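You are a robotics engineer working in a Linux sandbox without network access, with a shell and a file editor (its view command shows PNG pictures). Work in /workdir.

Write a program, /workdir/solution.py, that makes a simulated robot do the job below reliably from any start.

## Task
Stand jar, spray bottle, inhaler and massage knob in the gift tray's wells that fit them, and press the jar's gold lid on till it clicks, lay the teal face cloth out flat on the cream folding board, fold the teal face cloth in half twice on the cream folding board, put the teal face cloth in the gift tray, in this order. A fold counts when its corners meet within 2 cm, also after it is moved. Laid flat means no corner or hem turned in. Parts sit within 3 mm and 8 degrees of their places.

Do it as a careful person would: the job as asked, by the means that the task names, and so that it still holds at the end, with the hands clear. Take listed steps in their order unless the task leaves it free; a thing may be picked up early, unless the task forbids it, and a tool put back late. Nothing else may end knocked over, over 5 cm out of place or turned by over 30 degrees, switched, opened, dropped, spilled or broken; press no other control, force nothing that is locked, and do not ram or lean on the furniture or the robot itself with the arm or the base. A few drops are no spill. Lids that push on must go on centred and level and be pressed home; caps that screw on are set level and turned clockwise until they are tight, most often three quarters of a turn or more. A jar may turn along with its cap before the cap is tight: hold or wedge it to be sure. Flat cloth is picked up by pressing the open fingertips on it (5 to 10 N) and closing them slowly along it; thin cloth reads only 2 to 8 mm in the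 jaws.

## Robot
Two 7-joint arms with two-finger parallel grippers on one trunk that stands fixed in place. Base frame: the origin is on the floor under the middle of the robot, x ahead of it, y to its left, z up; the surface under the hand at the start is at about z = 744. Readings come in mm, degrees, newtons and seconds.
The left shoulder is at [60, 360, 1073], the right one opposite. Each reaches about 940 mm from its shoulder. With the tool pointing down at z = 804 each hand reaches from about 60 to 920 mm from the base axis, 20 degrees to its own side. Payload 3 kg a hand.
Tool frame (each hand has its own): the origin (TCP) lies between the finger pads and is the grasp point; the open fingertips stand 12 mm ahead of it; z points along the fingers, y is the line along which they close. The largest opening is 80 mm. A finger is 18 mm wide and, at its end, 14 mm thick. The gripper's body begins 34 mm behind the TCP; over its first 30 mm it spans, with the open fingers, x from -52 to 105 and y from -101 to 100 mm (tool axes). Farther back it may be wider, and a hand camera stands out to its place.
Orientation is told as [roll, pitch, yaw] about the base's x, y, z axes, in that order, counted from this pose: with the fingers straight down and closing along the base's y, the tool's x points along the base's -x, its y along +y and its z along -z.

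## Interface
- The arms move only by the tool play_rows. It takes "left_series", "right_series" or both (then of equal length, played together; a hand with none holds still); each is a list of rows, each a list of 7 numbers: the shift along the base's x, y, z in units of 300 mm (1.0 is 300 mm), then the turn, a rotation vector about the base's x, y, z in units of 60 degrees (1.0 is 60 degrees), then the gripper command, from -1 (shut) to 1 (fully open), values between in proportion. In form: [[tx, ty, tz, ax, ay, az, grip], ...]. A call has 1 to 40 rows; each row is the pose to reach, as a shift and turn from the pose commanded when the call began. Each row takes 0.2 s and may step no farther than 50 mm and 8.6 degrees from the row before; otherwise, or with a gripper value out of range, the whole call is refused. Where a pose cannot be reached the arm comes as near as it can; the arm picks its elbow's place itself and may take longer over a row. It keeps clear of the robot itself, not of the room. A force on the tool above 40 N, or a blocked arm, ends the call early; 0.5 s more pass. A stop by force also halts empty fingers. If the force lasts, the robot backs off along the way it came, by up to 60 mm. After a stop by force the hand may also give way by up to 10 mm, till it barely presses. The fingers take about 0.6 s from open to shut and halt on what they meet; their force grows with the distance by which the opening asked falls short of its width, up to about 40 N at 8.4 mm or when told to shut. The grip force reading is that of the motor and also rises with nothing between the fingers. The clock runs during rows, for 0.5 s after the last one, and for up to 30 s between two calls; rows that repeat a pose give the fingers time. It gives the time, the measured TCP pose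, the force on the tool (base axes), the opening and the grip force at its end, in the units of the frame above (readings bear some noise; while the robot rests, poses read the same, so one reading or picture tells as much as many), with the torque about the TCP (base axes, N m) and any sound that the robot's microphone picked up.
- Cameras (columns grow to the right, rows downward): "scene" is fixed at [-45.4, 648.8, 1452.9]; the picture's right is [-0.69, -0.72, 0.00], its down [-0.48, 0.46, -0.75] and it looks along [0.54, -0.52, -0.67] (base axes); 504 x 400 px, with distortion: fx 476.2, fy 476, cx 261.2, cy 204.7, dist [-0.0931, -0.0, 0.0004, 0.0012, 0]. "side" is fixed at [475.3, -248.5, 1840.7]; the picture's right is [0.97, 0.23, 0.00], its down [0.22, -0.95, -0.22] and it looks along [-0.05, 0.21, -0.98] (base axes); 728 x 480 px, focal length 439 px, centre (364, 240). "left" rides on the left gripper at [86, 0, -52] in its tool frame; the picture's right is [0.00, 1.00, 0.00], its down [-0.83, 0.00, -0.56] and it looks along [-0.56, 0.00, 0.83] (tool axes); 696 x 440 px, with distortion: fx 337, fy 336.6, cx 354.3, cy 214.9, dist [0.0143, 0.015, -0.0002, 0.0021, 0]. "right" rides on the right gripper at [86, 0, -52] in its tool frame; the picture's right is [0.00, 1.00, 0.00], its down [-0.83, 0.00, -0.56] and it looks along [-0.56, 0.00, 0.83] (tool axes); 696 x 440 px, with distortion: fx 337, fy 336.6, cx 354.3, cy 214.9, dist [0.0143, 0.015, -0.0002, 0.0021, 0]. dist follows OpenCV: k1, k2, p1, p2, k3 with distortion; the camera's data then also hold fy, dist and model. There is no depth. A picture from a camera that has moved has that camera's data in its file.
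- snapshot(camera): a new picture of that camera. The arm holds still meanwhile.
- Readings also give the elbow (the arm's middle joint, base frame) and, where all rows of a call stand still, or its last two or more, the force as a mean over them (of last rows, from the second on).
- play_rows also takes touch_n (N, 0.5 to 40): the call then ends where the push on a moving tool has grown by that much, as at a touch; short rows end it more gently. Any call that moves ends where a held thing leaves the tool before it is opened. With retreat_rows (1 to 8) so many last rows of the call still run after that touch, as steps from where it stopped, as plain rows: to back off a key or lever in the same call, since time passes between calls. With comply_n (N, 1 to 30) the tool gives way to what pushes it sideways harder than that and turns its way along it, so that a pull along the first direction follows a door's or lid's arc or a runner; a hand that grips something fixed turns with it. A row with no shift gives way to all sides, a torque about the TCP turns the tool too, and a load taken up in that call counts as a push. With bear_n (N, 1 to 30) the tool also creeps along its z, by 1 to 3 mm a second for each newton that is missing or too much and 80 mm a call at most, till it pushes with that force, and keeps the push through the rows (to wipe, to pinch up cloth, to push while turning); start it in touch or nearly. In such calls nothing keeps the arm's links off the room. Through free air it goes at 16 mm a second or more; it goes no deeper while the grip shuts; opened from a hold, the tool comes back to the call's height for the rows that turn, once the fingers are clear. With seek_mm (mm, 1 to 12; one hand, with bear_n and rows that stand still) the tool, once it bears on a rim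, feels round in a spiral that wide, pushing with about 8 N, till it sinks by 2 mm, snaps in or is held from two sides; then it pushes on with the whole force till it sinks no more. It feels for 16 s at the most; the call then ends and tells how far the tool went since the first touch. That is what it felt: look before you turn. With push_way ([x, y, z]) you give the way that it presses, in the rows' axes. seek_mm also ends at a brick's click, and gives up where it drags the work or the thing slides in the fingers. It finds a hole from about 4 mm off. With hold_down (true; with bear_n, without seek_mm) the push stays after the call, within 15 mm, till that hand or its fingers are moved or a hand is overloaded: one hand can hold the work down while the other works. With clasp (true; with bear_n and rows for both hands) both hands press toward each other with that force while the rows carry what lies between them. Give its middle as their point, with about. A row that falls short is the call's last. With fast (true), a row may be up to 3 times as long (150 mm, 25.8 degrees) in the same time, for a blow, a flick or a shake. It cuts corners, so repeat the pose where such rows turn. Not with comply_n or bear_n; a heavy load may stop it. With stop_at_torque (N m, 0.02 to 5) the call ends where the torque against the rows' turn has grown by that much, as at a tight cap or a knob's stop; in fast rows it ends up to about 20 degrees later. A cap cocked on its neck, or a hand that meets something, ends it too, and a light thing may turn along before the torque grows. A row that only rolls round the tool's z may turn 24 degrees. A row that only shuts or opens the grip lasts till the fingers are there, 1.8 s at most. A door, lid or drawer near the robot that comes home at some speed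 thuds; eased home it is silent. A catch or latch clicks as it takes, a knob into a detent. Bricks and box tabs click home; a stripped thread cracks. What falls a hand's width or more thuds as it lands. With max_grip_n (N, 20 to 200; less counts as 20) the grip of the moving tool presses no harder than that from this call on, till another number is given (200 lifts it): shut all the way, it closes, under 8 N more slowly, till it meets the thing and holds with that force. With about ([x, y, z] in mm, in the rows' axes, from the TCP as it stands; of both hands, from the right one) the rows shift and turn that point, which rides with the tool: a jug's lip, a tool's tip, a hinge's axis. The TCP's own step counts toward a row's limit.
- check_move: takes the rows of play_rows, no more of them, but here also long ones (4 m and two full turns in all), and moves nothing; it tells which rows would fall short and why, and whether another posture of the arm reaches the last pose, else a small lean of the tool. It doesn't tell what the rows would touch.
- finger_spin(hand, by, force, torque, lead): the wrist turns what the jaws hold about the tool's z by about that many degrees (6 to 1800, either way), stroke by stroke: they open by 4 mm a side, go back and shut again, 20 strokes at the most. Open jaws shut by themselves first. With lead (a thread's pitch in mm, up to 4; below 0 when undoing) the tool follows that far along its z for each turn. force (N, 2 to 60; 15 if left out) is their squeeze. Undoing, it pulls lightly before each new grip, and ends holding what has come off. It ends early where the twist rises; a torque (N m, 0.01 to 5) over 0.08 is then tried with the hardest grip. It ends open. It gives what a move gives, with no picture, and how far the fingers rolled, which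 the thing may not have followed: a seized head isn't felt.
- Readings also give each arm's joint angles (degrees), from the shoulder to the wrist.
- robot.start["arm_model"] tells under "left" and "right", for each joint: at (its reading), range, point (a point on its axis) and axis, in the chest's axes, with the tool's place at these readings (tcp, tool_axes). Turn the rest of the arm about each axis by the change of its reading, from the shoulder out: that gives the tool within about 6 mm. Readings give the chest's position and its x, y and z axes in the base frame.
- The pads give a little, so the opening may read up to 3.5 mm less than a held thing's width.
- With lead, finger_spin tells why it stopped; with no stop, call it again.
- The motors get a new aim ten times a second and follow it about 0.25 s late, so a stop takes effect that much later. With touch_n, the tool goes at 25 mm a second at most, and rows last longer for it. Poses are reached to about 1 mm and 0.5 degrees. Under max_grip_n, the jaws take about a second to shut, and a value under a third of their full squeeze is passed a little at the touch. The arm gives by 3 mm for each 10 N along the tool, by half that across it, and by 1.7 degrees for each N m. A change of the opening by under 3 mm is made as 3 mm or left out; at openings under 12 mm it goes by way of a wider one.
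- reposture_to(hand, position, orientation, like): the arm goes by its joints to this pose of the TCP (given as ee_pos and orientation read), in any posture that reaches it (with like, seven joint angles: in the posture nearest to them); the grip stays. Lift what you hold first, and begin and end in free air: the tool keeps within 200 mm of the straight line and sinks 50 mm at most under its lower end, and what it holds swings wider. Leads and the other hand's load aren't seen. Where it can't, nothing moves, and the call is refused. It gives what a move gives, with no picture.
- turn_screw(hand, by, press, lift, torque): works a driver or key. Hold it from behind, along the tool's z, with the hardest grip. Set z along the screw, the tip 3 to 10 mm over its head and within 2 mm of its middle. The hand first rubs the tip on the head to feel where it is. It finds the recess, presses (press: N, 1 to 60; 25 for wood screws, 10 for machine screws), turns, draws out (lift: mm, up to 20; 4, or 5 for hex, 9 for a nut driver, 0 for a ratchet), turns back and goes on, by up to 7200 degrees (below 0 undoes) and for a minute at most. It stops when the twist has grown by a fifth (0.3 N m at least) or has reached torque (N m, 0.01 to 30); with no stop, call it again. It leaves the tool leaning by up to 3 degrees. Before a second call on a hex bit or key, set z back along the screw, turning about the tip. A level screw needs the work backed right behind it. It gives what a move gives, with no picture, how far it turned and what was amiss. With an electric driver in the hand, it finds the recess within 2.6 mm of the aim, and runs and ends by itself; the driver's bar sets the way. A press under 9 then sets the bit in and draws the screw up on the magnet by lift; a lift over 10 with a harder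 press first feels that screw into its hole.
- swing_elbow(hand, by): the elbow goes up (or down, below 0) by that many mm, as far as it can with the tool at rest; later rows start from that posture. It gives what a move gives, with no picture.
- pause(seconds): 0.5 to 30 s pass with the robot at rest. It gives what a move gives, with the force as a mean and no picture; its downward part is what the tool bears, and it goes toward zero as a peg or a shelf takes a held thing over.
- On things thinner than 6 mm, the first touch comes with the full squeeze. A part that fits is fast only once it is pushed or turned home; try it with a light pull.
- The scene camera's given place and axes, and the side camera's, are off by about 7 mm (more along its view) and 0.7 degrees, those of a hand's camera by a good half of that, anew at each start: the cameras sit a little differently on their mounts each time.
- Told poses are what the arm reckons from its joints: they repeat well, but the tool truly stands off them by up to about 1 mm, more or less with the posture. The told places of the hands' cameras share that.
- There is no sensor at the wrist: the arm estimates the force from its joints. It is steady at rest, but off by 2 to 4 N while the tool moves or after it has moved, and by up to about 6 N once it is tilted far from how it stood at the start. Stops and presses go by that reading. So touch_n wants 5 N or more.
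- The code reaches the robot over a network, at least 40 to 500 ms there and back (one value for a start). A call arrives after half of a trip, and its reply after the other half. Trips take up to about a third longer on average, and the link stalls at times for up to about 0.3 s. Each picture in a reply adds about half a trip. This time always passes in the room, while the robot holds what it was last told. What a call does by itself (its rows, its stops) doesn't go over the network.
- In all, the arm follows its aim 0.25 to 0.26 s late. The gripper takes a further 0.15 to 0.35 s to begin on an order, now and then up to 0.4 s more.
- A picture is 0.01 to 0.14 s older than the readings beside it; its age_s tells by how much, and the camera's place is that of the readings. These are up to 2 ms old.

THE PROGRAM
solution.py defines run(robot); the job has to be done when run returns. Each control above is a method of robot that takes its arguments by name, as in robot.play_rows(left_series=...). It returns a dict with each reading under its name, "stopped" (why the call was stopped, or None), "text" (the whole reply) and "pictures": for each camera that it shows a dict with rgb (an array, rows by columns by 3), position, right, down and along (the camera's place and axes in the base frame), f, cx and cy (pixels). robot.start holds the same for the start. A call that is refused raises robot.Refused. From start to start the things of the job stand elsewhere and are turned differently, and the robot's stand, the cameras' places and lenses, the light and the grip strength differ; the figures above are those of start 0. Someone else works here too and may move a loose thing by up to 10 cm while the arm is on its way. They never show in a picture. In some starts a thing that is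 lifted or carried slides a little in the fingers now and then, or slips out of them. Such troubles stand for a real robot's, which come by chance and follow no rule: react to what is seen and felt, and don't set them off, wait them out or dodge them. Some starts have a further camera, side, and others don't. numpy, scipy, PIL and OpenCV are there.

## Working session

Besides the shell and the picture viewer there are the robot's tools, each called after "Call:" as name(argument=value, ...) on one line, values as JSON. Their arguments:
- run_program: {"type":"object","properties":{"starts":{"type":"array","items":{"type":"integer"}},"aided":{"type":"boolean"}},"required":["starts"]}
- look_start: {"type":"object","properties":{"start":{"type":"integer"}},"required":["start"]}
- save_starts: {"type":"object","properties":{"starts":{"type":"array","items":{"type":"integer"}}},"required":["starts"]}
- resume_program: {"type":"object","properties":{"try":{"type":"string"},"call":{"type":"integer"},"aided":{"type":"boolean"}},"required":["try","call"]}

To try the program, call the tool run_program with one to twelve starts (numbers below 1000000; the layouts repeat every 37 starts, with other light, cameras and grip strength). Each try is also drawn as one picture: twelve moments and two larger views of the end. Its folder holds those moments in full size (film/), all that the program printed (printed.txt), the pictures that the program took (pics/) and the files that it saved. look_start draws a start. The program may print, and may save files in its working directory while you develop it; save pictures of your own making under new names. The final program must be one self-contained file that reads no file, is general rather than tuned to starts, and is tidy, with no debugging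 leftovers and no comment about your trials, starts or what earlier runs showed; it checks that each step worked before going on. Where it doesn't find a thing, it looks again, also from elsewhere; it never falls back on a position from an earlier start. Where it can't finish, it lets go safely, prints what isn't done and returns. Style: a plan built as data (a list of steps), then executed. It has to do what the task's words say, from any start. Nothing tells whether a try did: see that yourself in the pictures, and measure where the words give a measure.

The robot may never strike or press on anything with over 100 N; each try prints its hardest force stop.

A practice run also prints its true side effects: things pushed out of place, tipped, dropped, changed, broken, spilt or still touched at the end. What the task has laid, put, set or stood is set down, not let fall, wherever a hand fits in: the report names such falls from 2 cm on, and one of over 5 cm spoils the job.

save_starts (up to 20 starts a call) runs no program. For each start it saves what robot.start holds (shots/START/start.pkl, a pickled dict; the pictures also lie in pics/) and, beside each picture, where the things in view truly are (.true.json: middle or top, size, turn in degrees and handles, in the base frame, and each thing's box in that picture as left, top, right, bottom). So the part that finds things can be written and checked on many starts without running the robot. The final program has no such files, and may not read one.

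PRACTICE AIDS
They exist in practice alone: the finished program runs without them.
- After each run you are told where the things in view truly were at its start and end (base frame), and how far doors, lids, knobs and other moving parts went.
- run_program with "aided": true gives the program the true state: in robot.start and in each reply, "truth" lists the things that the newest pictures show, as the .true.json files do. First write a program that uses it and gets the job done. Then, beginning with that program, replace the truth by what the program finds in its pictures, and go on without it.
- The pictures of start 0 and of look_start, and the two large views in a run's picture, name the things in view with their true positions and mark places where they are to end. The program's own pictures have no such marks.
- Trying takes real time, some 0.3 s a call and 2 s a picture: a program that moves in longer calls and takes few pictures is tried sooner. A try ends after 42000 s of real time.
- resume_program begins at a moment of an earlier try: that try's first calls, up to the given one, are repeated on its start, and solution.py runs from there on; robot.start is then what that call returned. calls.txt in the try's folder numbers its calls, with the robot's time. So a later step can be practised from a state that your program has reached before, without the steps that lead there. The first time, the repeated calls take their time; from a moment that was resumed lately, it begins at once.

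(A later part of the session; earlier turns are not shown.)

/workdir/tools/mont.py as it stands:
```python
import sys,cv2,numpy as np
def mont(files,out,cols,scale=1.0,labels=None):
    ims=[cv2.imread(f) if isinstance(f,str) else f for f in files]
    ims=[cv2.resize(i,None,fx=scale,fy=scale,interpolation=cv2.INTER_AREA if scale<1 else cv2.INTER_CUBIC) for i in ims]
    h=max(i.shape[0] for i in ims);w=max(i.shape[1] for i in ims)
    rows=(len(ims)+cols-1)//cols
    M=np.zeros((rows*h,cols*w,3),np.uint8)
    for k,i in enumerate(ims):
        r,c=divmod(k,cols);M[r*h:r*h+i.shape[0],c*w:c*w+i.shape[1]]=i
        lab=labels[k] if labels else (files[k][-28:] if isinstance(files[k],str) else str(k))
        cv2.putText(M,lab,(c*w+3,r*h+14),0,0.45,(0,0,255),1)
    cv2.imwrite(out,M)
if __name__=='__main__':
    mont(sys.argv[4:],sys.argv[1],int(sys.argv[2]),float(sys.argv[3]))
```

View /workdir/runs/004_start0/pics/002_right.png

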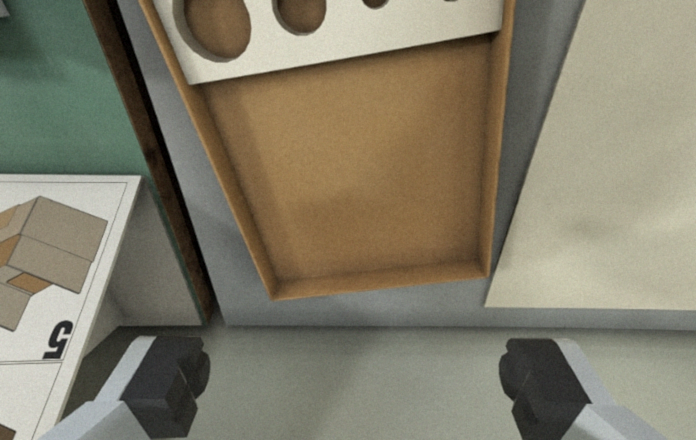

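View /workdir/runs/004_start0/film.png

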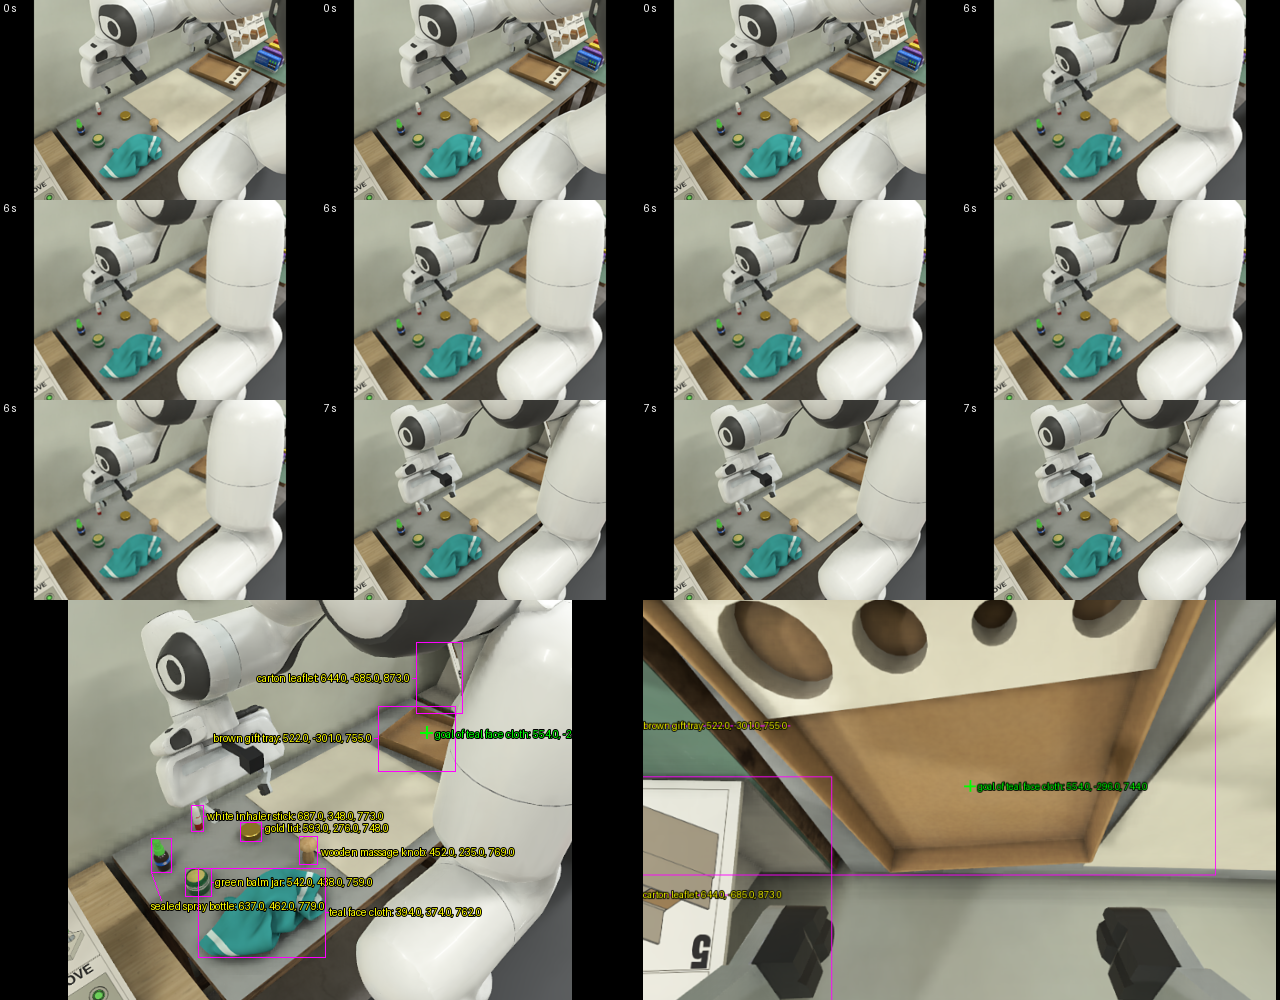

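```bash
cd /workdir; mkdir -p dev; cat > dev/base.py <<'E'
import math, time
import cv2
import numpy as np
from scipy.spatial.transform import Rotation as Rot

HANDS = ("left", "right")
DOWN = np.diag([-1.0, 1.0, -1.0])

def unit(v):
    v = np.asarray(v, float)
    return v / max(np.linalg.norm(v), 1e-9)

def turn(axis, deg):
    return Rot.from_rotvec(unit(axis) * math.radians(deg)).as_matrix()

def tool(yaw=0.0, pitch=0.0, roll=0.0):
    return Rot.from_euler("xyz", [roll, pitch, yaw], degrees=True).as_matrix() @ DOWN

class View:
    def __init__(self, pic):
        self.rgb = np.ascontiguousarray(pic["rgb"]).astype(np.uint8)
        self.pos = np.array(pic["position"], float)
        axes = np.array([pic["right"], pic["down"], pic["along"]], float).T
        u, _, vt = np.linalg.svd(axes)
        self.axes = u @ vt
        self.K = np.array([[pic["f"], 0, pic["cx"]], [0, pic.get("fy", pic["f"]), pic["cy"]], [0, 0, 1.0]])
        self.dist = np.array(pic.get("dist", [0] * 5), float)
    def project(self, pts):
        pts = np.asarray(pts, float)
        c = (pts.reshape(-1, 3) - self.pos) @ self.axes
        z = np.maximum(c[:, 2], 1e-3)
        x, y = np.clip(c[:, 0] / z, -1.7, 1.7), np.clip(c[:, 1] / z, -1.7, 1.7)
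        k1, k2, p1, p2, k3 = self.dist
        r2 = x * x + y * y
        g = 1 + r2 * (k1 + r2 * (k2 + r2 * k3))
        u = x * g + 2 * p1 * x * y + p2 * (r2 + 2 * x * x)
        v = y * g + p1 * (r2 + 2 * y * y) + 2 * p2 * x * y
        px = np.stack([u * self.K[0, 0] + self.K[0, 2], v * self.K[1, 1] + self.K[1, 2]], 1)
        px[(c[:, 2] < 1) | (r2 > 2.5)] = -1e4
        return px.reshape(pts.shape[:-1] + (2,))
    def rays(self, px):
        n = cv2.undistortPoints(np.asarray(px, float).reshape(-1, 1, 2), self.K, self.dist).reshape(-1, 2)
        return np.c_[n, np.ones(len(n))] @ self.axes.T
    def on_plane(self, px, z):
        d = self.rays(px)
        return self.pos + d * ((z - self.pos[2]) / d[:, 2])[:, None]
    def plan(self, x0, x1, y0, y1, z, mm=1.0):
        xs, ys = np.arange(x1, x0, -mm), np.arange(y1, y0, -mm)
        X, Y = np.meshgrid(xs, ys, indexing='ij')
        px = self.project(np.stack([X, Y, np.full_like(X, z)], -1)).astype(np.float32)
        return cv2.remap(self.rgb, px[..., 0], px[..., 1], cv2.INTER_LINEAR)

class Bot:
    def __init__(self, robot):
        self.robot = robot
        self.last = robot.start
        self.grip = {h: (self.last[h + "_width"] / 40 - 1) if self.last[h + "_gripper_force"] < 3 else -1.0 for h in HANDS}
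        self.grip = {h: float(np.clip(g, -1, 1)) for h, g in self.grip.items()}
        self.truth = robot.start.get('truth')
    def pos(self, h): return np.array(self.last[h + "_ee_pos"], float)
    def axes(self, h): return Rot.from_euler("xyz", self.last[h + "_orientation"], degrees=True).as_matrix() @ DOWN
    def width(self, h): return self.last[h + "_width"]
    def force(self, h): return np.array(self.last[h + "_ft_force"], float)
    def look(self, cam):
        r = self.robot.snapshot(camera=cam)
        self.truth = r.get('truth')
        return View(r["pictures"][cam])
    def thing(self, name):
        return next((t for t in self.truth if t['name'] == name), None)
    def play(self, tracks, **kw):
        """tracks: hand -> list of (p, R, grip)"""
        n = max(len(t) for t in tracks.values())
        for a in range(0, n, 40):
            args = {}
            for h, t in tracks.items():
                t = (t + [t[-1]] * n)[a:min(a + 40, n)]
                p0, R0 = self.pos(h), self.axes(h)
                args[h + "_series"] = [[*((p - p0) / 300).tolist(), *(Rot.from_matrix(R @ R0.T).as_rotvec(degrees=True) / 60).tolist(), float(g)] for p, R, g in t]
                self.grip[h] = t[-1][2]
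            t0 = time.time()
            self.last = r = self.robot.play_rows(**args, **kw)
            self.truth = r.get('truth')
            print(f"[{r['clock']:.1f} real {time.time()-t0:.1f}]", *[f"{h} {r[h+'_ee_pos']} {r[h+'_orientation']} w{r[h+'_width']} gf{r[h+'_gripper_force']} F{r[h+'_ft_force']}" for h in tracks], r['stopped'] or '', flush=True)
            if r["stopped"]: break
        return r
    def track(self, h, ways, step=45.0, spin=8.0, n=None):
        p0, R0, g0 = self.pos(h), self.axes(h), self.grip[h]
        out = []
        for i, w in enumerate(ways):
            p1 = p0 if w[0] is None else np.array(w[0], float)
            R1 = R0 if len(w) < 2 or w[1] is None else w[1]
            g1 = g0 if len(w) < 3 or w[2] is None else w[2]
            rv = Rot.from_matrix(R1 @ R0.T).as_rotvec()
            m = max(1, math.ceil(max(np.linalg.norm(p1 - p0) / step, math.degrees(np.linalg.norm(rv)) / spin)))
            if n is not None: m = n[i]
            out += [(p0 + (p1 - p0) * k / m, Rot.from_rotvec(rv * k / m).as_matrix() @ R0, g0 + (g1 - g0) * k / m) for k in range(1, m + 1)]
            p0, R0, g0 = p1, R1, g1
        return out
    def go(self, h, *ways, step=45.0, spin=8.0, **kw):
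        return self.play({h: self.track(h, ways, step, spin)}, **kw)
    def both(self, lw, rw, step=45.0, spin=8.0, **kw):
        def counts(h, ways):
            ls = [len(self.track(h, ways[:i], step, spin)) for i in range(len(ways) + 1)]
            return np.diff(ls)
        n = np.maximum(counts('left', lw), counts('right', rw))
        return self.play({'left': self.track('left', lw, n=n), 'right': self.track('right', rw, n=n)}, **kw)

def opening(mm): return float(np.clip(mm / 40 - 1, -1, 1))
def save(name, rgb): cv2.imwrite(name, cv2.cvtColor(rgb, cv2.COLOR_RGB2BGR))
E
cat > solution.py <<'E'
import sys; sys.path.insert(0,'/workdir/dev')
from base import *
def run(robot):
    b=Bot(robot)
    tr=b.thing('brown gift tray'); B=np.array(b.thing('cream folding board')['top'])
    c=np.array(tr['centre']); comp=np.array(b.thing('gift tray')['top'])
    w=c-unit((comp-c)*[1,1,0])*98
    b.both([((B[0]-50,B[1]+300,1050),tool(0,15))],[((w[0]+10,w[1],900),tool(0,20))])
    b.look('left'); b.look('right')
    b.both([((B[0]+50,B[1]+250,900),tool(0,0))],[((w[0]-10,w[1],850),tool(0,0))])
    b.look('left'); b.look('right')
    b.both([((B[0]-90,B[1]+350,950),tool(0,25))],[((w[0],w[1],880),tool(60,10))])
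    b.look('left'); b.look('right')
E
```

```text
(no output)
```

Call:
run_program(starts=[0,2,6,9], aided=true)

```text
start 0: the program ran to its end; ended at 6 s after 9 calls; force stops 0; side effects: none; picture: runs/005_start0/film.png
truly, at the start (base frame, mm): brown gift tray middle [522.0, -301.0, 755.0], turned 99.0 degrees; green balm jar middle [542.0, 438.0, 759.0], turned -14.0 degrees; sealed spray bottle middle [637.0, 462.0, 779.0], turned -94.0 degrees; white inhaler stick middle [687.0, 348.0, 773.0], turned -50.0 degrees; wooden massage knob middle [452.0, 235.0, 769.0], turned -108.0 degrees; gold lid middle [593.0, 276.0, 748.0], turned -10.0 degrees; teal face cloth middle [394.0, 374.0, 762.0], its own corners [[477.0, 422.0, 753.0], [417.0, 305.0, 743.0], [395.0, 250.0, 743.0], [434.0, 507.0, 743.0]], 28% lying open; cream folding board top [522.0, 25.0, 744.0], turned -90.0 degrees; gift tray top [554.0, -296.0, 744.0], turned 99.0 degrees; open bottle of rub middle [235.0, 636.0, 771.0], turned 51.0 degrees
truly, at the end (base frame, mm): brown gift tray middle [522.0, -301.0, 755.0], turned 99.0 degrees; green balm jar middle [542.0, 438.0, 759.0], turned -14.0 degrees; sealed spray bottle middle [637.0, 462.0, 779.0], turned -94.0 degrees; white inhaler stick middle [687.0, 348.0, 773.0], turned -50.0 degrees; wooden massage knob middle [452.0, 235.0, 769.0], turned -108.0 degrees; gold lid middle [593.0, 276.0, 748.0], turned -10.0 degrees; teal face cloth middle [394.0, 374.0, 762.0], its own corners [[477.0, 422.0, 753.0], [417.0, 305.0, 743.0], [395.0, 250.0, 743.0], [434.0, 507.0, 743.0]], 28% lying open; cream folding board top [522.0, 25.0, 744.0], turned -90.0 degrees; gift tray top [554.0, -296.0, 744.0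], turned 99.0 degrees; blue spray box middle [375.0, -535.0, 781.0], turned 0.0 degrees; purple roll-on box middle [379.0, -603.0, 781.0], turned 0.0 degrees; open bottle of rub middle [235.0, 636.0, 771.0], turned 51.0 degrees; open bottle of rub middle [175.0, 636.0, 771.0], turned 4.0 degrees; carton leaflet middle [644.0, -685.0, 873.0], turned -90.0 degrees; small blue tray middle [175.0, 665.0, 747.0], turned -90.0 degrees
[2.0 real 4.8] left [471.6, 324.4, 1050.3] [0.1, 14.9, 0.1] w80.0 gf0.0 F[-0.7, 1.9, 1.9] right [434.7, -316.7, 900.2] [0.1, 19.7, 0.2] w80.0 gf0.1 F[0.5, 1.5, 0.8] 
[3.7 real 4.1] left [572.0, 275.1, 899.1] [0.1, 0.2, 0.0] w80.0 gf0.1 F[-1.8, 0.4, 0.9] right [416.0, -316.3, 849.4] [0.1, 0.3, 0.1] w80.0 gf0.0 F[1.2, 2.3, -0.9] 
[6.1 real 5.6] left [431.9, 375.6, 950.7] [-0.2, 24.7, 0.0] w80.0 gf0.1 F[2.1, 0.3, 0.8] right [425.1, -315.9, 880.4] [-0.2, 9.9, 59.8] w80.0 gf0.0 F[-1.7, 1.9, -0.7]

start 2: the program ran to its end; ended at 10 s after 9 calls; force stops 0; side effects: none; picture: runs/005_start2/film.png
truly, at the start (base frame, mm): brown gift tray middle [509.0, -317.0, 755.0], turned -85.0 degrees; green balm jar middle [604.0, 323.0, 759.0], turned 142.0 degrees; sealed spray bottle middle [671.0, 287.0, 779.0], turned -100.0 degrees; white inhaler stick middle [621.0, 499.0, 773.0], turned -179.0 degrees; wooden massage knob middle [515.0, 320.0, 769.0], turned -15.0 degrees; gold lid middle [445.0, 233.0, 748.0], turned 8.0 degrees; teal face cloth middle [432.0, 394.0, 767.0], its own corners [[521.0, 429.0, 755.0], [444.0, 337.0, 743.0], [401.0, 282.0, 743.0], [468.0, 469.0, 743.0]], 22% lying open; cream folding board top [522.0, 25.0, 744.0], turned -90.0 degrees; gift tray top [476.0, -320.0, 744.0], turned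 -85.0 degrees; open bottle of rub middle [235.0, 636.0, 771.0], turned 51.0 degrees
truly, at the end (base frame, mm): brown gift tray middle [509.0, -317.0, 755.0], turned -85.0 degrees; green balm jar middle [604.0, 323.0, 759.0], turned 142.0 degrees; sealed spray bottle middle [671.0, 287.0, 779.0], turned -100.0 degrees; white inhaler stick middle [621.0, 499.0, 773.0], turned -179.0 degrees; wooden massage knob middle [515.0, 320.0, 769.0], turned -15.0 degrees; gold lid middle [445.0, 233.0, 748.0], turned 8.0 degrees; teal face cloth middle [432.0, 394.0, 767.0], its own corners [[521.0, 429.0, 755.0], [444.0, 337.0, 743.0], [401.0, 282.0, 743.0], [468.0, 469.0, 743.0]], 22% lying open; cream folding board top [522.0, 25.0, 744.0], turned -90.0 degrees; gift tray top [476.0, -320.0, 744.0], turned -85.0 degrees; blue spray box middle [375.0, -535.0, 781.0], turned 0.0 degrees; open bottle of rub middle [235.0, 636.0, 771.0], turned 51.0 degrees; carton leaflet middle [644.0, -685.0, 873.0], turned -90.0 degrees; purple roll-on box middle [379.0, -603.0, 781.0], turned 0.0 degrees; open bottle of rub middle [175.0, 636.0, 771.0], turned 4.0 degrees; open bottle of rub middle [235.0, 694.0, 771.0], turned -168.0 degrees; small blue tray middle [175.0, 665.0, 747.0], turned -90.0 degrees
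[2.5 real 6.1] left [472.1, 324.4, 1050.0] [0.1, 15.0, 0.1] w80.0 gf0.1 F[-1.6, 1.0, 0.0] right [616.4, -306.8, 900.8] [0.0, 19.9, 0.1] w80.0 gf0.1 F[1.5, -2.0, 1.3] 
[6.0 real 6.5] left [571.9, 275.9, 900.2] [-0.3, 0.1, 0.0] w80.0 gf0.1 F[-0.9, 1.2, -2.1] right [597.0, -309.6, 848.9] [0.0, 0.0, 0.0] w80.0 gf0.1 F[-0.2, -0.6, 1.6] 
[9.3 real 6.2] left [431.7, 374.6, 949.4] [0.1, 24.9, -0.1] w80.0 gf0.0 F[0.0, 1.3, -1.2] right [606.7, -307.9, 879.7] [-0.1, 10.2, 59.9] w80.0 gf0.0 F[0.8, -2.4, 0.2]

start 6: the program ran to its end; ended at 7 s after 9 calls; force stops 0; side effects: none; picture: runs/005_start6/film.png
truly, at the start (base frame, mm): brown gift tray middle [562.0, -285.0, 755.0], turned -91.0 degrees; green balm jar middle [572.0, 256.0, 759.0], turned -88.0 degrees; sealed spray bottle middle [788.0, 431.0, 779.0], turned -10.0 degrees; white inhaler stick middle [666.0, 454.0, 773.0], turned -86.0 degrees; wooden massage knob middle [679.0, 255.0, 769.0], turned 73.0 degrees; gold lid middle [752.0, 268.0, 748.0], turned -150.0 degrees; teal face cloth middle [478.0, 357.0, 763.0], its own corners [[576.0, 398.0, 743.0], [499.0, 300.0, 743.0], [455.0, 251.0, 743.0], [526.0, 479.0, 743.0]], 27% lying open; cream folding board top [622.0, 25.0, 744.0], turned -90.0 degrees; gift tray top [530.0, -284.0, 744.0], turned -91.0 degrees; open bottle of rub middle [335.0, 636.0, 771.0], turned 51.0 degrees
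truly, at the end (base frame, mm): brown gift tray middle [562.0, -285.0, 755.0], turned -91.0 degrees; green balm jar middle [572.0, 256.0, 759.0], turned -88.0 degrees; sealed spray bottle middle [788.0, 431.0, 779.0], turned -10.0 degrees; white inhaler stick middle [666.0, 454.0, 773.0], turned -86.0 degrees; wooden massage knob middle [679.0, 255.0, 769.0], turned 73.0 degrees; gold lid middle [752.0, 268.0, 748.0], turned -150.0 degrees; teal face cloth middle [478.0, 357.0, 763.0], its own corners [[576.0, 398.0, 743.0], [499.0, 300.0, 743.0], [455.0, 251.0, 743.0], [526.0, 479.0, 743.0]], 27% lying open; cream folding board top [622.0, 25.0, 744.0], turned -90.0 degrees; gift tray top [530.0, -284.0, 744.0], turned -91.0 degrees; blue spray box middle [475.0, -535.0, 781.0], turned 0.0 degrees; open bottle of rub middle [335.0, 636.0, 771.0], turned 51.0 degrees; purple roll-on box middle [479.0, -603.0, 781.0], turned 0.0 degrees; carton leaflet middle [744.0, -685.0, 873.0], turned -90.0 degrees; open bottle of rub middle [275.0, 636.0, 771.0], turned 4.0 degrees; open bottle of rub middle [335.0, 694.0, 771.0], turned -168.0 degrees; yellow balm box middle [475.0, -671.0, 781.0], turned 0.0 degrees
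[2.8 real 7.2] left [571.9, 325.2, 1049.2] [-0.2, 14.7, -0.3] w80.1 gf0.1 F[1.1, -0.1, -2.8] right [670.3, -288.7, 899.7] [0.0, 20.2, -0.2] w80.1 gf0.0 F[-0.2, -0.5, -0.3] 
[4.7 real 4.1] left [672.0, 274.7, 900.3] [0.3, 0.5, 0.2] w80.1 gf0.2 F[2.3, 1.3, -0.2] right [649.4, -287.4, 850.6] [-0.3, -0.4, 0.4] w80.1 gf0.2 F[0.8, -1.0, 0.4] 
[7.0 real 5.7] left [531.4, 375.0, 950.6] [-0.5, 24.7, 0.2] w80.1 gf0.1 F[2.5, 1.1, -1.7] right [660.5, -288.4, 879.7] [0.4, 10.3, 60.0] w80.1 gf0.0 F[0.3, -0.5, -0.5]

start 9: the program ran to its end; ended at 9 s after 9 calls; force stops 0; side effects: none; picture: runs/005_start9/film.png
truly, at the start (base frame, mm): brown gift tray middle [537.0, -248.0, 755.0], turned -88.0 degrees; green balm jar middle [717.0, 397.0, 759.0], turned -97.0 degrees; sealed spray bottle middle [585.0, 447.0, 779.0], turned 27.0 degrees; white inhaler stick middle [420.0, 322.0, 773.0], turned -165.0 degrees; wooden massage knob middle [666.0, 478.0, 769.0], turned 33.0 degrees; gold lid middle [587.0, 330.0, 748.0], turned -1.0 degrees; teal face cloth middle [425.0, 452.0, 763.0], its own corners [[527.0, 462.0, 743.0], [431.0, 388.0, 743.0], [395.0, 427.0, 799.0], [475.0, 569.0, 743.0]], 25% lying open; cream folding board top [572.0, 75.0, 744.0], turned -90.0 degrees; gift tray top [505.0, -249.0, 744.0], turned -88.0 degrees
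truly, at the end (base frame, mm): brown gift tray middle [537.0, -248.0, 755.0], turned -88.0 degrees; green balm jar middle [717.0, 397.0, 759.0], turned -97.0 degrees; sealed spray bottle middle [585.0, 447.0, 779.0], turned 27.0 degrees; white inhaler stick middle [420.0, 322.0, 773.0], turned -165.0 degrees; wooden massage knob middle [666.0, 478.0, 769.0], turned 33.0 degrees; gold lid middle [587.0, 330.0, 748.0], turned -1.0 degrees; teal face cloth middle [425.0, 452.0, 763.0], its own corners [[527.0, 462.0, 743.0], [431.0, 388.0, 743.0], [395.0, 427.0, 799.0], [475.0, 569.0, 743.0]], 25% lying open; cream folding board top [572.0, 75.0, 744.0], turned -90.0 degrees; gift tray top [505.0, -249.0, 744.0], turned -88.0 degrees; blue spray box middle [425.0, -485.0, 781.0], turned 0.0 degrees; open bottle of rub middle [285.0, 686.0, 771.0], turned 51.0 degrees; purple roll-on box middle [429.0, -553.0, 781.0], turned 0.0 degrees; carton leaflet middle [694.0, -635.0, 873.0], turned -90.0 degrees; small blue tray middle [225.0, 715.0, 747.0], turned -90.0 degrees; yellow balm box middle [425.0, -621.0, 781.0], turned 0.0 degrees
[2.8 real 6.8] left [521.0, 375.2, 1050.8] [0.0, 14.8, -0.1] w80.0 gf0.0 F[0.4, -1.0, 0.6] right [644.1, -243.9, 901.0] [-0.1, 20.0, -0.2] w80.0 gf0.2 F[0.6, -0.3, 0.3] 
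[5.2 real 6.6] left [623.0, 325.1, 899.2] [0.0, 0.2, 0.2] w80.0 gf0.1 F[-0.8, 0.1, -0.2] right [625.8, -246.1, 848.8] [-0.1, 0.3, 0.0] w80.0 gf0.2 F[-1.7, -0.7, 1.2] 
[8.4 real 6.8] left [482.2, 424.9, 950.1] [-0.1, 24.7, -0.1] w80.0 gf0.1 F[1.6, -2.8, -1.0] right [634.5, -244.9, 878.8] [0.0, 9.6, 60.1] w80.0 gf0.2 F[-1.4, -1.8, 0.7]
```

```bash
cd /workdir; ls -d runs/*; for d in runs/00[5-9]*; do cat $d/printed.txt; ls -l --time-style=full-iso $d/pics/*_left.png | awk '{print $7,$9}'; done
```

```text
runs/002_start1
runs/004_start0
runs/005_start0
runs/005_start2
runs/005_start6
runs/005_start9
[2.0 real 4.8] left [471.6, 324.4, 1050.3] [0.1, 14.9, 0.1] w80.0 gf0.0 F[-0.7, 1.9, 1.9] right [434.7, -316.7, 900.2] [0.1, 19.7, 0.2] w80.0 gf0.1 F[0.5, 1.5, 0.8] 
[3.7 real 4.1] left [572.0, 275.1, 899.1] [0.1, 0.2, 0.0] w80.0 gf0.1 F[-1.8, 0.4, 0.9] right [416.0, -316.3, 849.4] [0.1, 0.3, 0.1] w80.0 gf0.0 F[1.2, 2.3, -0.9] 
[6.1 real 5.6] left [431.9, 375.6, 950.7] [-0.2, 24.7, 0.0] w80.0 gf0.1 F[2.1, 0.3, 0.8] right [425.1, -315.9, 880.4] [-0.2, 9.9, 59.8] w80.0 gf0.0 F[-1.7, 1.9, -0.7] 
00:00:00.000000000 runs/005_start0/pics/000_left.png
00:00:00.000000000 runs/005_start0/pics/002_left.png
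00:00:00.000000000 runs/005_start0/pics/005_left.png
00:00:00.000000000 runs/005_start0/pics/009_left.png
[2.5 real 6.1] left [472.1, 324.4, 1050.0] [0.1, 15.0, 0.1] w80.0 gf0.1 F[-1.6, 1.0, 0.0] right [616.4, -306.8, 900.8] [0.0, 19.9, 0.1] w80.0 gf0.1 F[1.5, -2.0, 1.3] 
[6.0 real 6.5] left [571.9, 275.9, 900.2] [-0.3, 0.1, 0.0] w80.0 gf0.1 F[-0.9, 1.2, -2.1] right [597.0, -309.6, 848.9] [0.0, 0.0, 0.0] w80.0 gf0.1 F[-0.2, -0.6, 1.6] 
[9.3 real 6.2] left [431.7, 374.6, 949.4] [0.1, 24.9, -0.1] w80.0 gf0.0 F[0.0, 1.3, -1.2] right [606.7, -307.9, 879.7] [-0.1, 10.2, 59.9] w80.0 gf0.0 F[0.8, -2.4, 0.2] 
00:00:00.000000000 runs/005_start2/pics/000_left.png
00:00:00.000000000 runs/005_start2/pics/002_left.png
00:00:00.000000000 runs/005_start2/pics/006_left.png
00:00:00.000000000 runs/005_start2/pics/009_left.png
[2.8 real 7.2] left [571.9, 325.2, 1049.2] [-0.2, 14.7, -0.3] w80.1 gf0.1 F[1.1, -0.1, -2.8] right [670.3, -288.7, 899.7] [0.0, 20.2, -0.2] w80.1 gf0.0 F[-0.2, -0.5, -0.3] 
[4.7 real 4.1] left [672.0, 274.7, 900.3] [0.3, 0.5, 0.2] w80.1 gf0.2 F[2.3, 1.3, -0.2] right [649.4, -287.4, 850.6] [-0.3, -0.4, 0.4] w80.1 gf0.2 F[0.8, -1.0, 0.4] 
[7.0 real 5.7] left [531.4, 375.0, 950.6] [-0.5, 24.7, 0.2] w80.1 gf0.1 F[2.5, 1.1, -1.7] right [660.5, -288.4, 879.7] [0.4, 10.3, 60.0] w80.1 gf0.0 F[0.3, -0.5, -0.5] 
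00:00:00.000000000 runs/005_start6/pics/000_left.png
00:00:00.000000000 runs/005_start6/pics/002_left.png
00:00:00.000000000 runs/005_start6/pics/005_left.png
00:00:00.000000000 runs/005_start6/pics/009_left.png
[2.8 real 6.8] left [521.0, 375.2, 1050.8] [0.0, 14.8, -0.1] w80.0 gf0.0 F[0.4, -1.0, 0.6] right [644.1, -243.9, 901.0] [-0.1, 20.0, -0.2] w80.0 gf0.2 F[0.6, -0.3, 0.3] 
[5.2 real 6.6] left [623.0, 325.1, 899.2] [0.0, 0.2, 0.2] w80.0 gf0.1 F[-0.8, 0.1, -0.2] right [625.8, -246.1, 848.8] [-0.1, 0.3, 0.0] w80.0 gf0.2 F[-1.7, -0.7, 1.2] 
[8.4 real 6.8] left [482.2, 424.9, 950.1] [-0.1, 24.7, -0.1] w80.0 gf0.1 F[1.6, -2.8, -1.0] right [634.5, -244.9, 878.8] [0.0, 9.6, 60.1] w80.0 gf0.2 F[-1.4, -1.8, 0.7] 
00:00:00.000000000 runs/005_start9/pics/000_left.png
00:00:00.000000000 runs/005_start9/pics/002_left.png
00:00:00.000000000 runs/005_start9/pics/006_left.png
00:00:00.000000000 runs/005_start9/pics/009_left.png
```

```bash
cd /workdir; python3 tools/mont.py scratch/m1.png 3 0.9 runs/005_start0/pics/00[2-9]_left.png runs/005_start0/pics/00[2-9]_right.png runs/005_start6/pics/00[2-9]_left.png  runs/005_start6/pics/00[2-9]_right.png
```

```text
(no output)
```

View /workdir/scratch/m1.png

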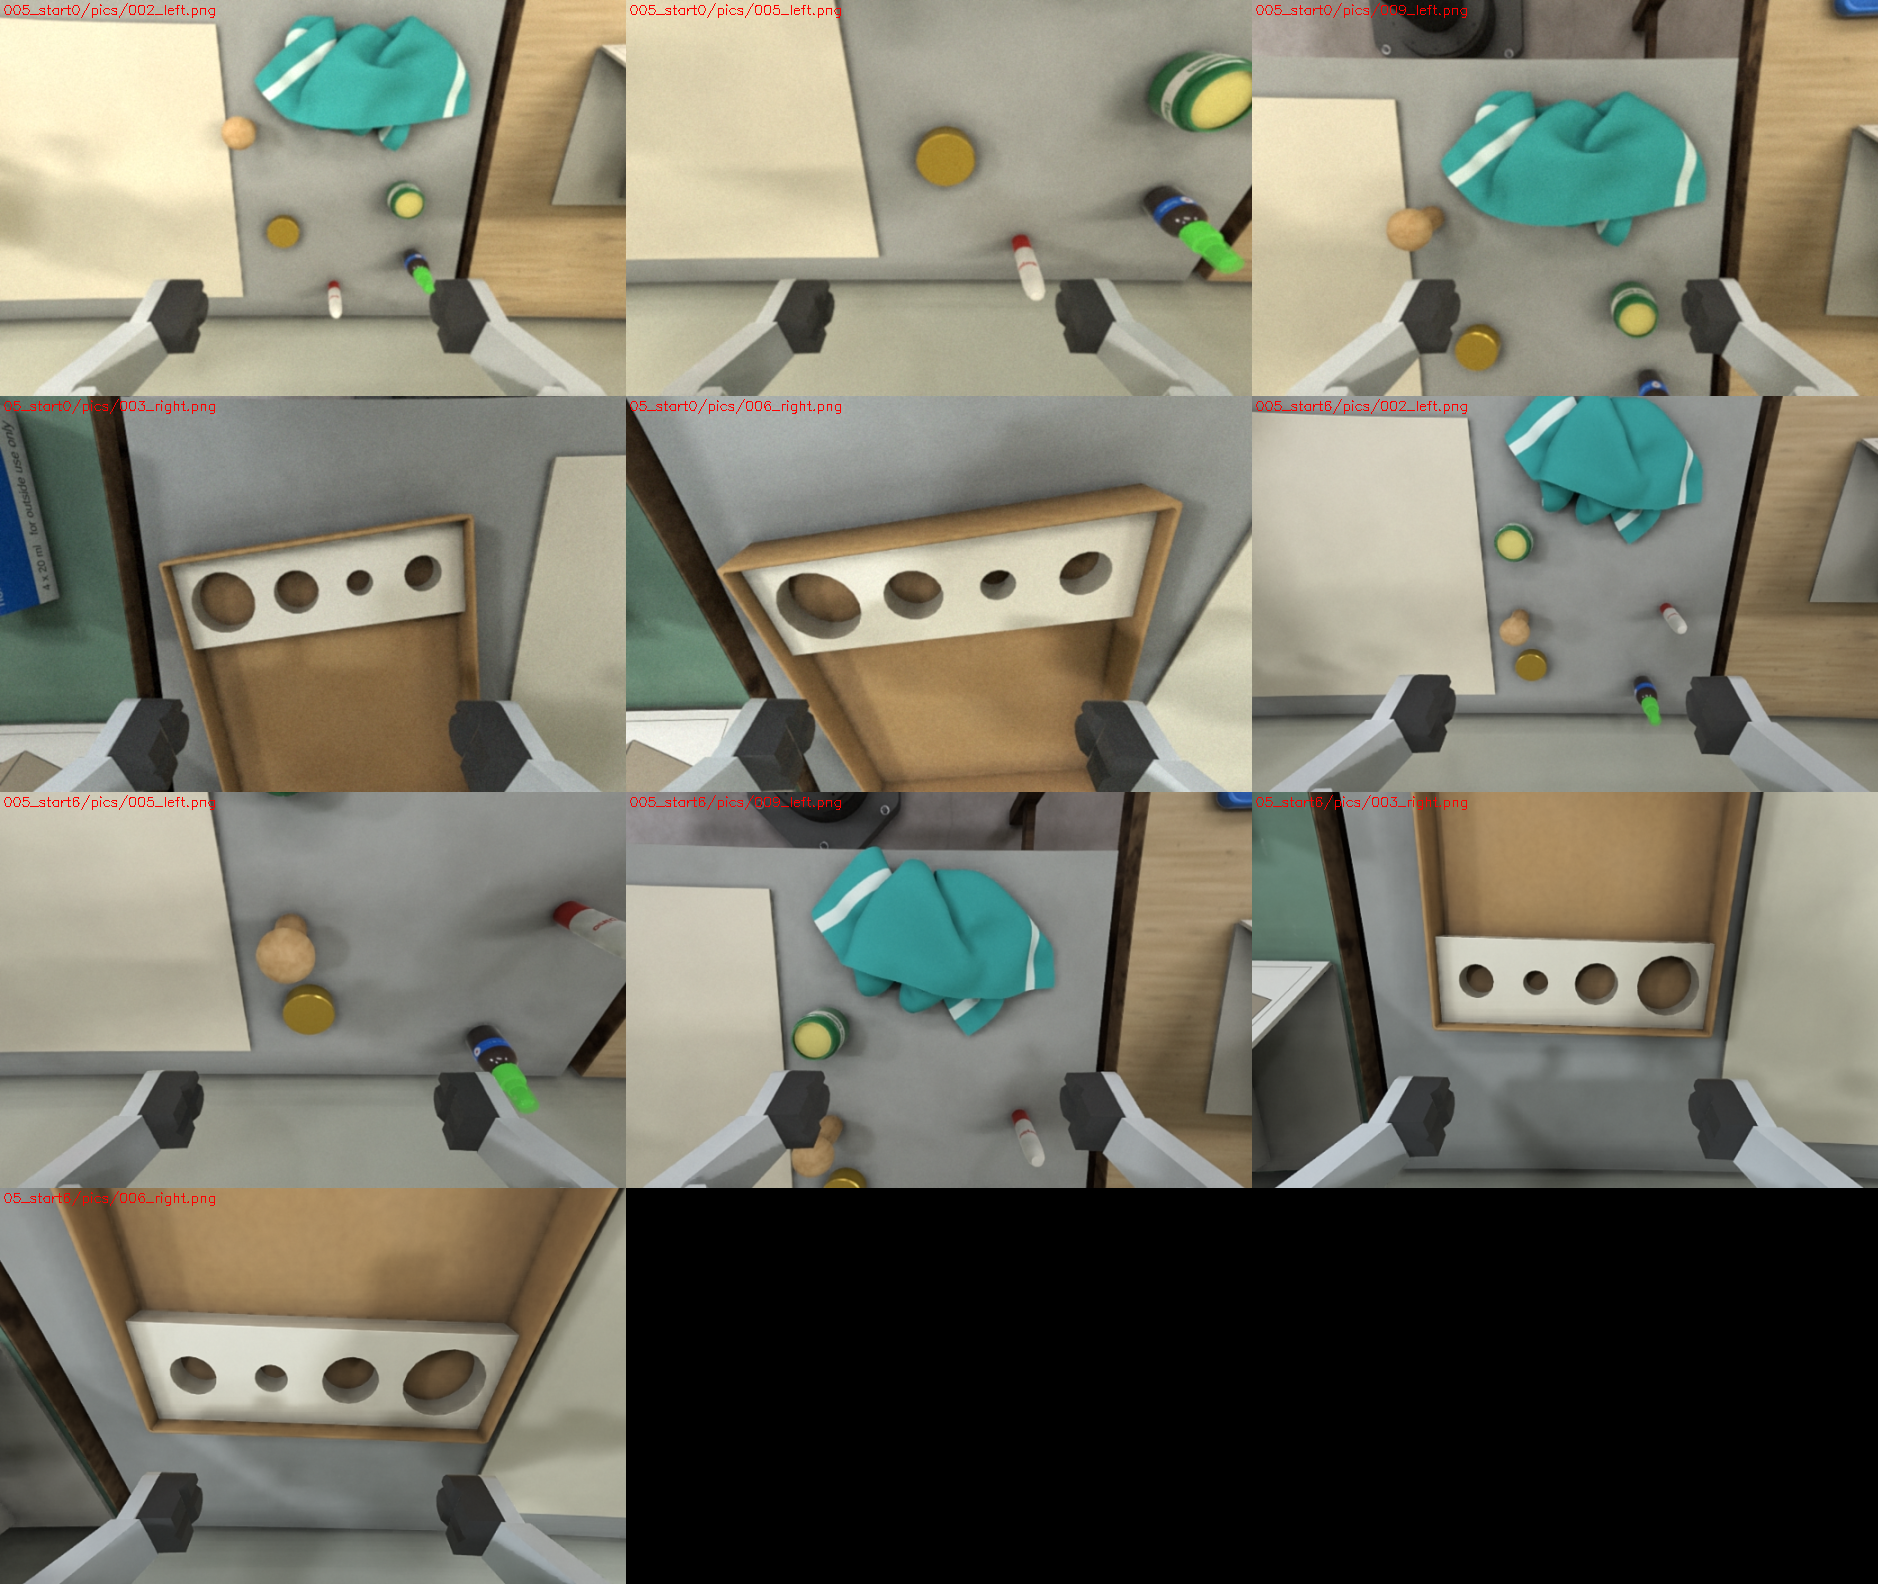

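```bash
cd /workdir; python3 - <<'E'
import re
s=open('dev/base.py').read()
s=s.replace('print(f"[{r','log(f"[{r').replace(", flush=True)",")")
s=s.replace('def unit(v):','''def log(*a):
    with open('log.txt','a') as f: print(*a,file=f)

def unit(v):''')
s=s.replace('''        self.truth = r.get('truth')
        return View''','''        self.truth = r.get('truth')
        c = self.thing('teal face cloth') if self.truth else None
        log('look', cam, c and (c['own_corners'], c['lies_open'], c['top_z']))
        return View''')
open('dev/base.py','w').write(s)
E
cat > solution.py <<'E'
import sys; sys.path.insert(0,'/workdir/dev')
from base import *
def run(robot):
    b=Bot(robot)
    B=np.array(b.thing('cream folding board')['top'])
    cl=b.thing('teal face cloth'); c=np.array(cl['own_corners'][3]); m=np.array(cl['centre'])
    d=unit((m-c)*[1,1,0]); log(c,m,d)
    p=c+d*18
    yaw=math.degrees(math.atan2(d[1],d[0]))-90
    yaw=(yaw+90)%180-90
    R=tool(yaw)
    b.go('left',((p[0],p[1],850),R,opening(44)),((p[0],p[1],775),R))
    b.look('left')
    b.go('left',((p[0],p[1],745),R),touch_n=5)
    b.look('left')
    q=b.pos('left')
    b.play({'left':[(q,R,opening(44))]*2+[(q,R,opening(44*(1-k/10))) for k in range(1,11)]+[(q,R,-1)]*2},bear_n=6)
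    b.look('left')
    b.go('left',((p[0],p[1],850),R))
    b.look('left'); b.look('scene')
    b.go('left',((p[0],p[1],1230),R))
    # right hand looks from the side
    Rr=turn([1,0,0],60)@tool(90)
    b.both([((B[0],B[1]+150,1230),R)],[((B[0],B[1]-200,1000),tool(90,-45))])
    b.look('right'); b.look('scene'); b.look('left')
    b.go('left',((B[0],B[1]+150,1230),tool(yaw+(-90 if yaw>0 else 90))))
    b.look('right'); b.look('scene')
E
```

```text
(no output)
```

Call:
run_program(starts=[0], aided=true)

```text
start 0: the program ran to its end; ended at 25 s after 17 calls; force stops 0; side effects: gift cloth is still touched; picture: runs/006_start0/film.png
truly, at the start (base frame, mm): brown gift tray middle [522.0, -301.0, 755.0], turned 99.0 degrees; green balm jar middle [542.0, 438.0, 759.0], turned -14.0 degrees; sealed spray bottle middle [637.0, 462.0, 779.0], turned -94.0 degrees; white inhaler stick middle [687.0, 348.0, 773.0], turned -50.0 degrees; wooden massage knob middle [452.0, 235.0, 769.0], turned -108.0 degrees; gold lid middle [593.0, 276.0, 748.0], turned -10.0 degrees; teal face cloth middle [394.0, 374.0, 762.0], its own corners [[477.0, 422.0, 753.0], [417.0, 305.0, 743.0], [395.0, 250.0, 743.0], [434.0, 507.0, 743.0]], 28% lying open; cream folding board top [522.0, 25.0, 744.0], turned -90.0 degrees; gift tray top [554.0, -296.0, 744.0], turned 99.0 degrees; open bottle of rub middle [235.0, 636.0, 771.0], turned 51.0 degrees
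truly, at the end (base frame, mm): brown gift tray middle [522.0, -301.0, 755.0], turned 99.0 degrees; green balm jar middle [542.0, 438.0, 759.0], turned -14.0 degrees; sealed spray bottle middle [637.0, 462.0, 779.0], turned -94.0 degrees; white inhaler stick middle [687.0, 348.0, 773.0], turned -50.0 degrees; wooden massage knob middle [452.0, 235.0, 769.0], turned -108.0 degrees; gold lid middle [593.0, 276.0, 748.0], turned -10.0 degrees; teal face cloth middle [521.0, 166.0, 1025.0], its own corners [[513.0, 204.0, 962.0], [560.0, 165.0, 829.0], [437.0, 166.0, 982.0], [521.0, 173.0, 1218.0]], 15% lying open; cream folding board top [522.0, 25.0, 744.0], turned -90.0 degrees; gift tray top [554.0, -296.0, 744.0], turned 99.0 degrees; blue spray box middle [375.0, -535.0, 781.0], turned 0.0 degrees
```

```bash
cd /workdir; d=$(ls -d runs/* | tail -1); cat $d/log.txt; python3 tools/mont.py scratch/m1.png 3 0.8 $(ls $d/pics/*.png | grep -v 000_)
```

```text
[434. 507. 743.] [394. 374. 762.] [-0.28800839 -0.95762789  0.        ]
[2.2 real 6.5] left [428.5, 489.7, 775.0] [-0.1, 0.1, -16.7] w44.1 gf0.0 F[0.4, 2.1, 1.2] 
look left ([[477.0, 422.0, 753.0], [417.0, 305.0, 743.0], [395.0, 250.0, 743.0], [434.0, 507.0, 743.0]], 0.28, 801.0)
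[4.0 real 17.2] left [429.4, 489.8, 755.5] [-0.1, 0.0, -16.8] w44.1 gf0.0 F[-0.8, -0.1, 2.8] stopped in row 1 (left hand): the force on the tool changed by as much as was asked; the commanded pose now lies on the row's line, as far along as the tool got
look left ([[477.0, 423.0, 746.0], [417.0, 305.0, 743.0], [397.0, 251.0, 743.0], [435.0, 508.0, 743.0]], 0.28, 801.0)
[12.9 real 92.2] left [429.3, 489.2, 755.0] [-0.1, 0.0, -16.4] w5.5 gf7.2 F[-0.9, -0.4, 5.7] 
look left ([[476.0, 425.0, 743.0], [417.0, 305.0, 743.0], [401.0, 256.0, 743.0], [431.0, 491.0, 743.0]], 0.28, 797.0)
[14.9 real 17.9] left [430.0, 490.6, 847.2] [0.4, -0.1, -17.0] w5.3 gf6.2 F[-0.5, 0.3, 0.0] 
look left ([[477.0, 426.0, 749.0], [416.0, 306.0, 743.0], [403.0, 260.0, 743.0], [431.0, 492.0, 835.0]], 0.27, 848.0)
look scene ([[477.0, 426.0, 749.0], [416.0, 306.0, 743.0], [403.0, 260.0, 743.0], [431.0, 492.0, 835.0]], 0.27, 848.0)
[18.2 real 26.1] left [427.8, 490.1, 1230.5] [-0.1, 0.0, -16.8] w5.3 gf6.2 F[-0.3, 1.2, -0.4] 
[21.4 real 23.3] left [521.9, 174.6, 1229.7] [0.0, 0.1, -16.8] w5.3 gf6.8 F[-0.6, 0.2, -0.4] right [521.4, -175.4, 1000.0] [-0.5, -45.0, 90.1] w80.0 gf0.0 F[-0.9, 1.8, 0.6] 
look right ([[545.0, 133.0, 969.0], [494.0, 114.0, 833.0], [521.0, 231.0, 970.0], [523.0, 175.0, 1218.0]], 0.15, 1231.0)
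look scene ([[553.0, 151.0, 966.0], [491.0, 116.0, 832.0], [521.0, 244.0, 973.0], [523.0, 175.0, 1218.0]], 0.15, 1231.0)
look left ([[553.0, 169.0, 964.0], [488.0, 125.0, 831.0], [520.0, 257.0, 978.0], [523.0, 175.0, 1218.0]], 0.15, 1231.0)
[24.6 real 22.4] left [522.4, 175.3, 1230.2] [0.2, 0.0, 73.1] w5.3 gf5.7 F[-1.8, 0.7, -1.5] 
look right ([[517.0, 209.0, 963.0], [560.0, 156.0, 829.0], [444.0, 167.0, 979.0], [521.0, 173.0, 1218.0]], 0.15, 1231.0)
look scene ([[515.0, 206.0, 962.0], [560.0, 162.0, 829.0], [440.0, 166.0, 981.0], [521.0, 173.0, 1218.0]], 0.16, 1231.0)
```

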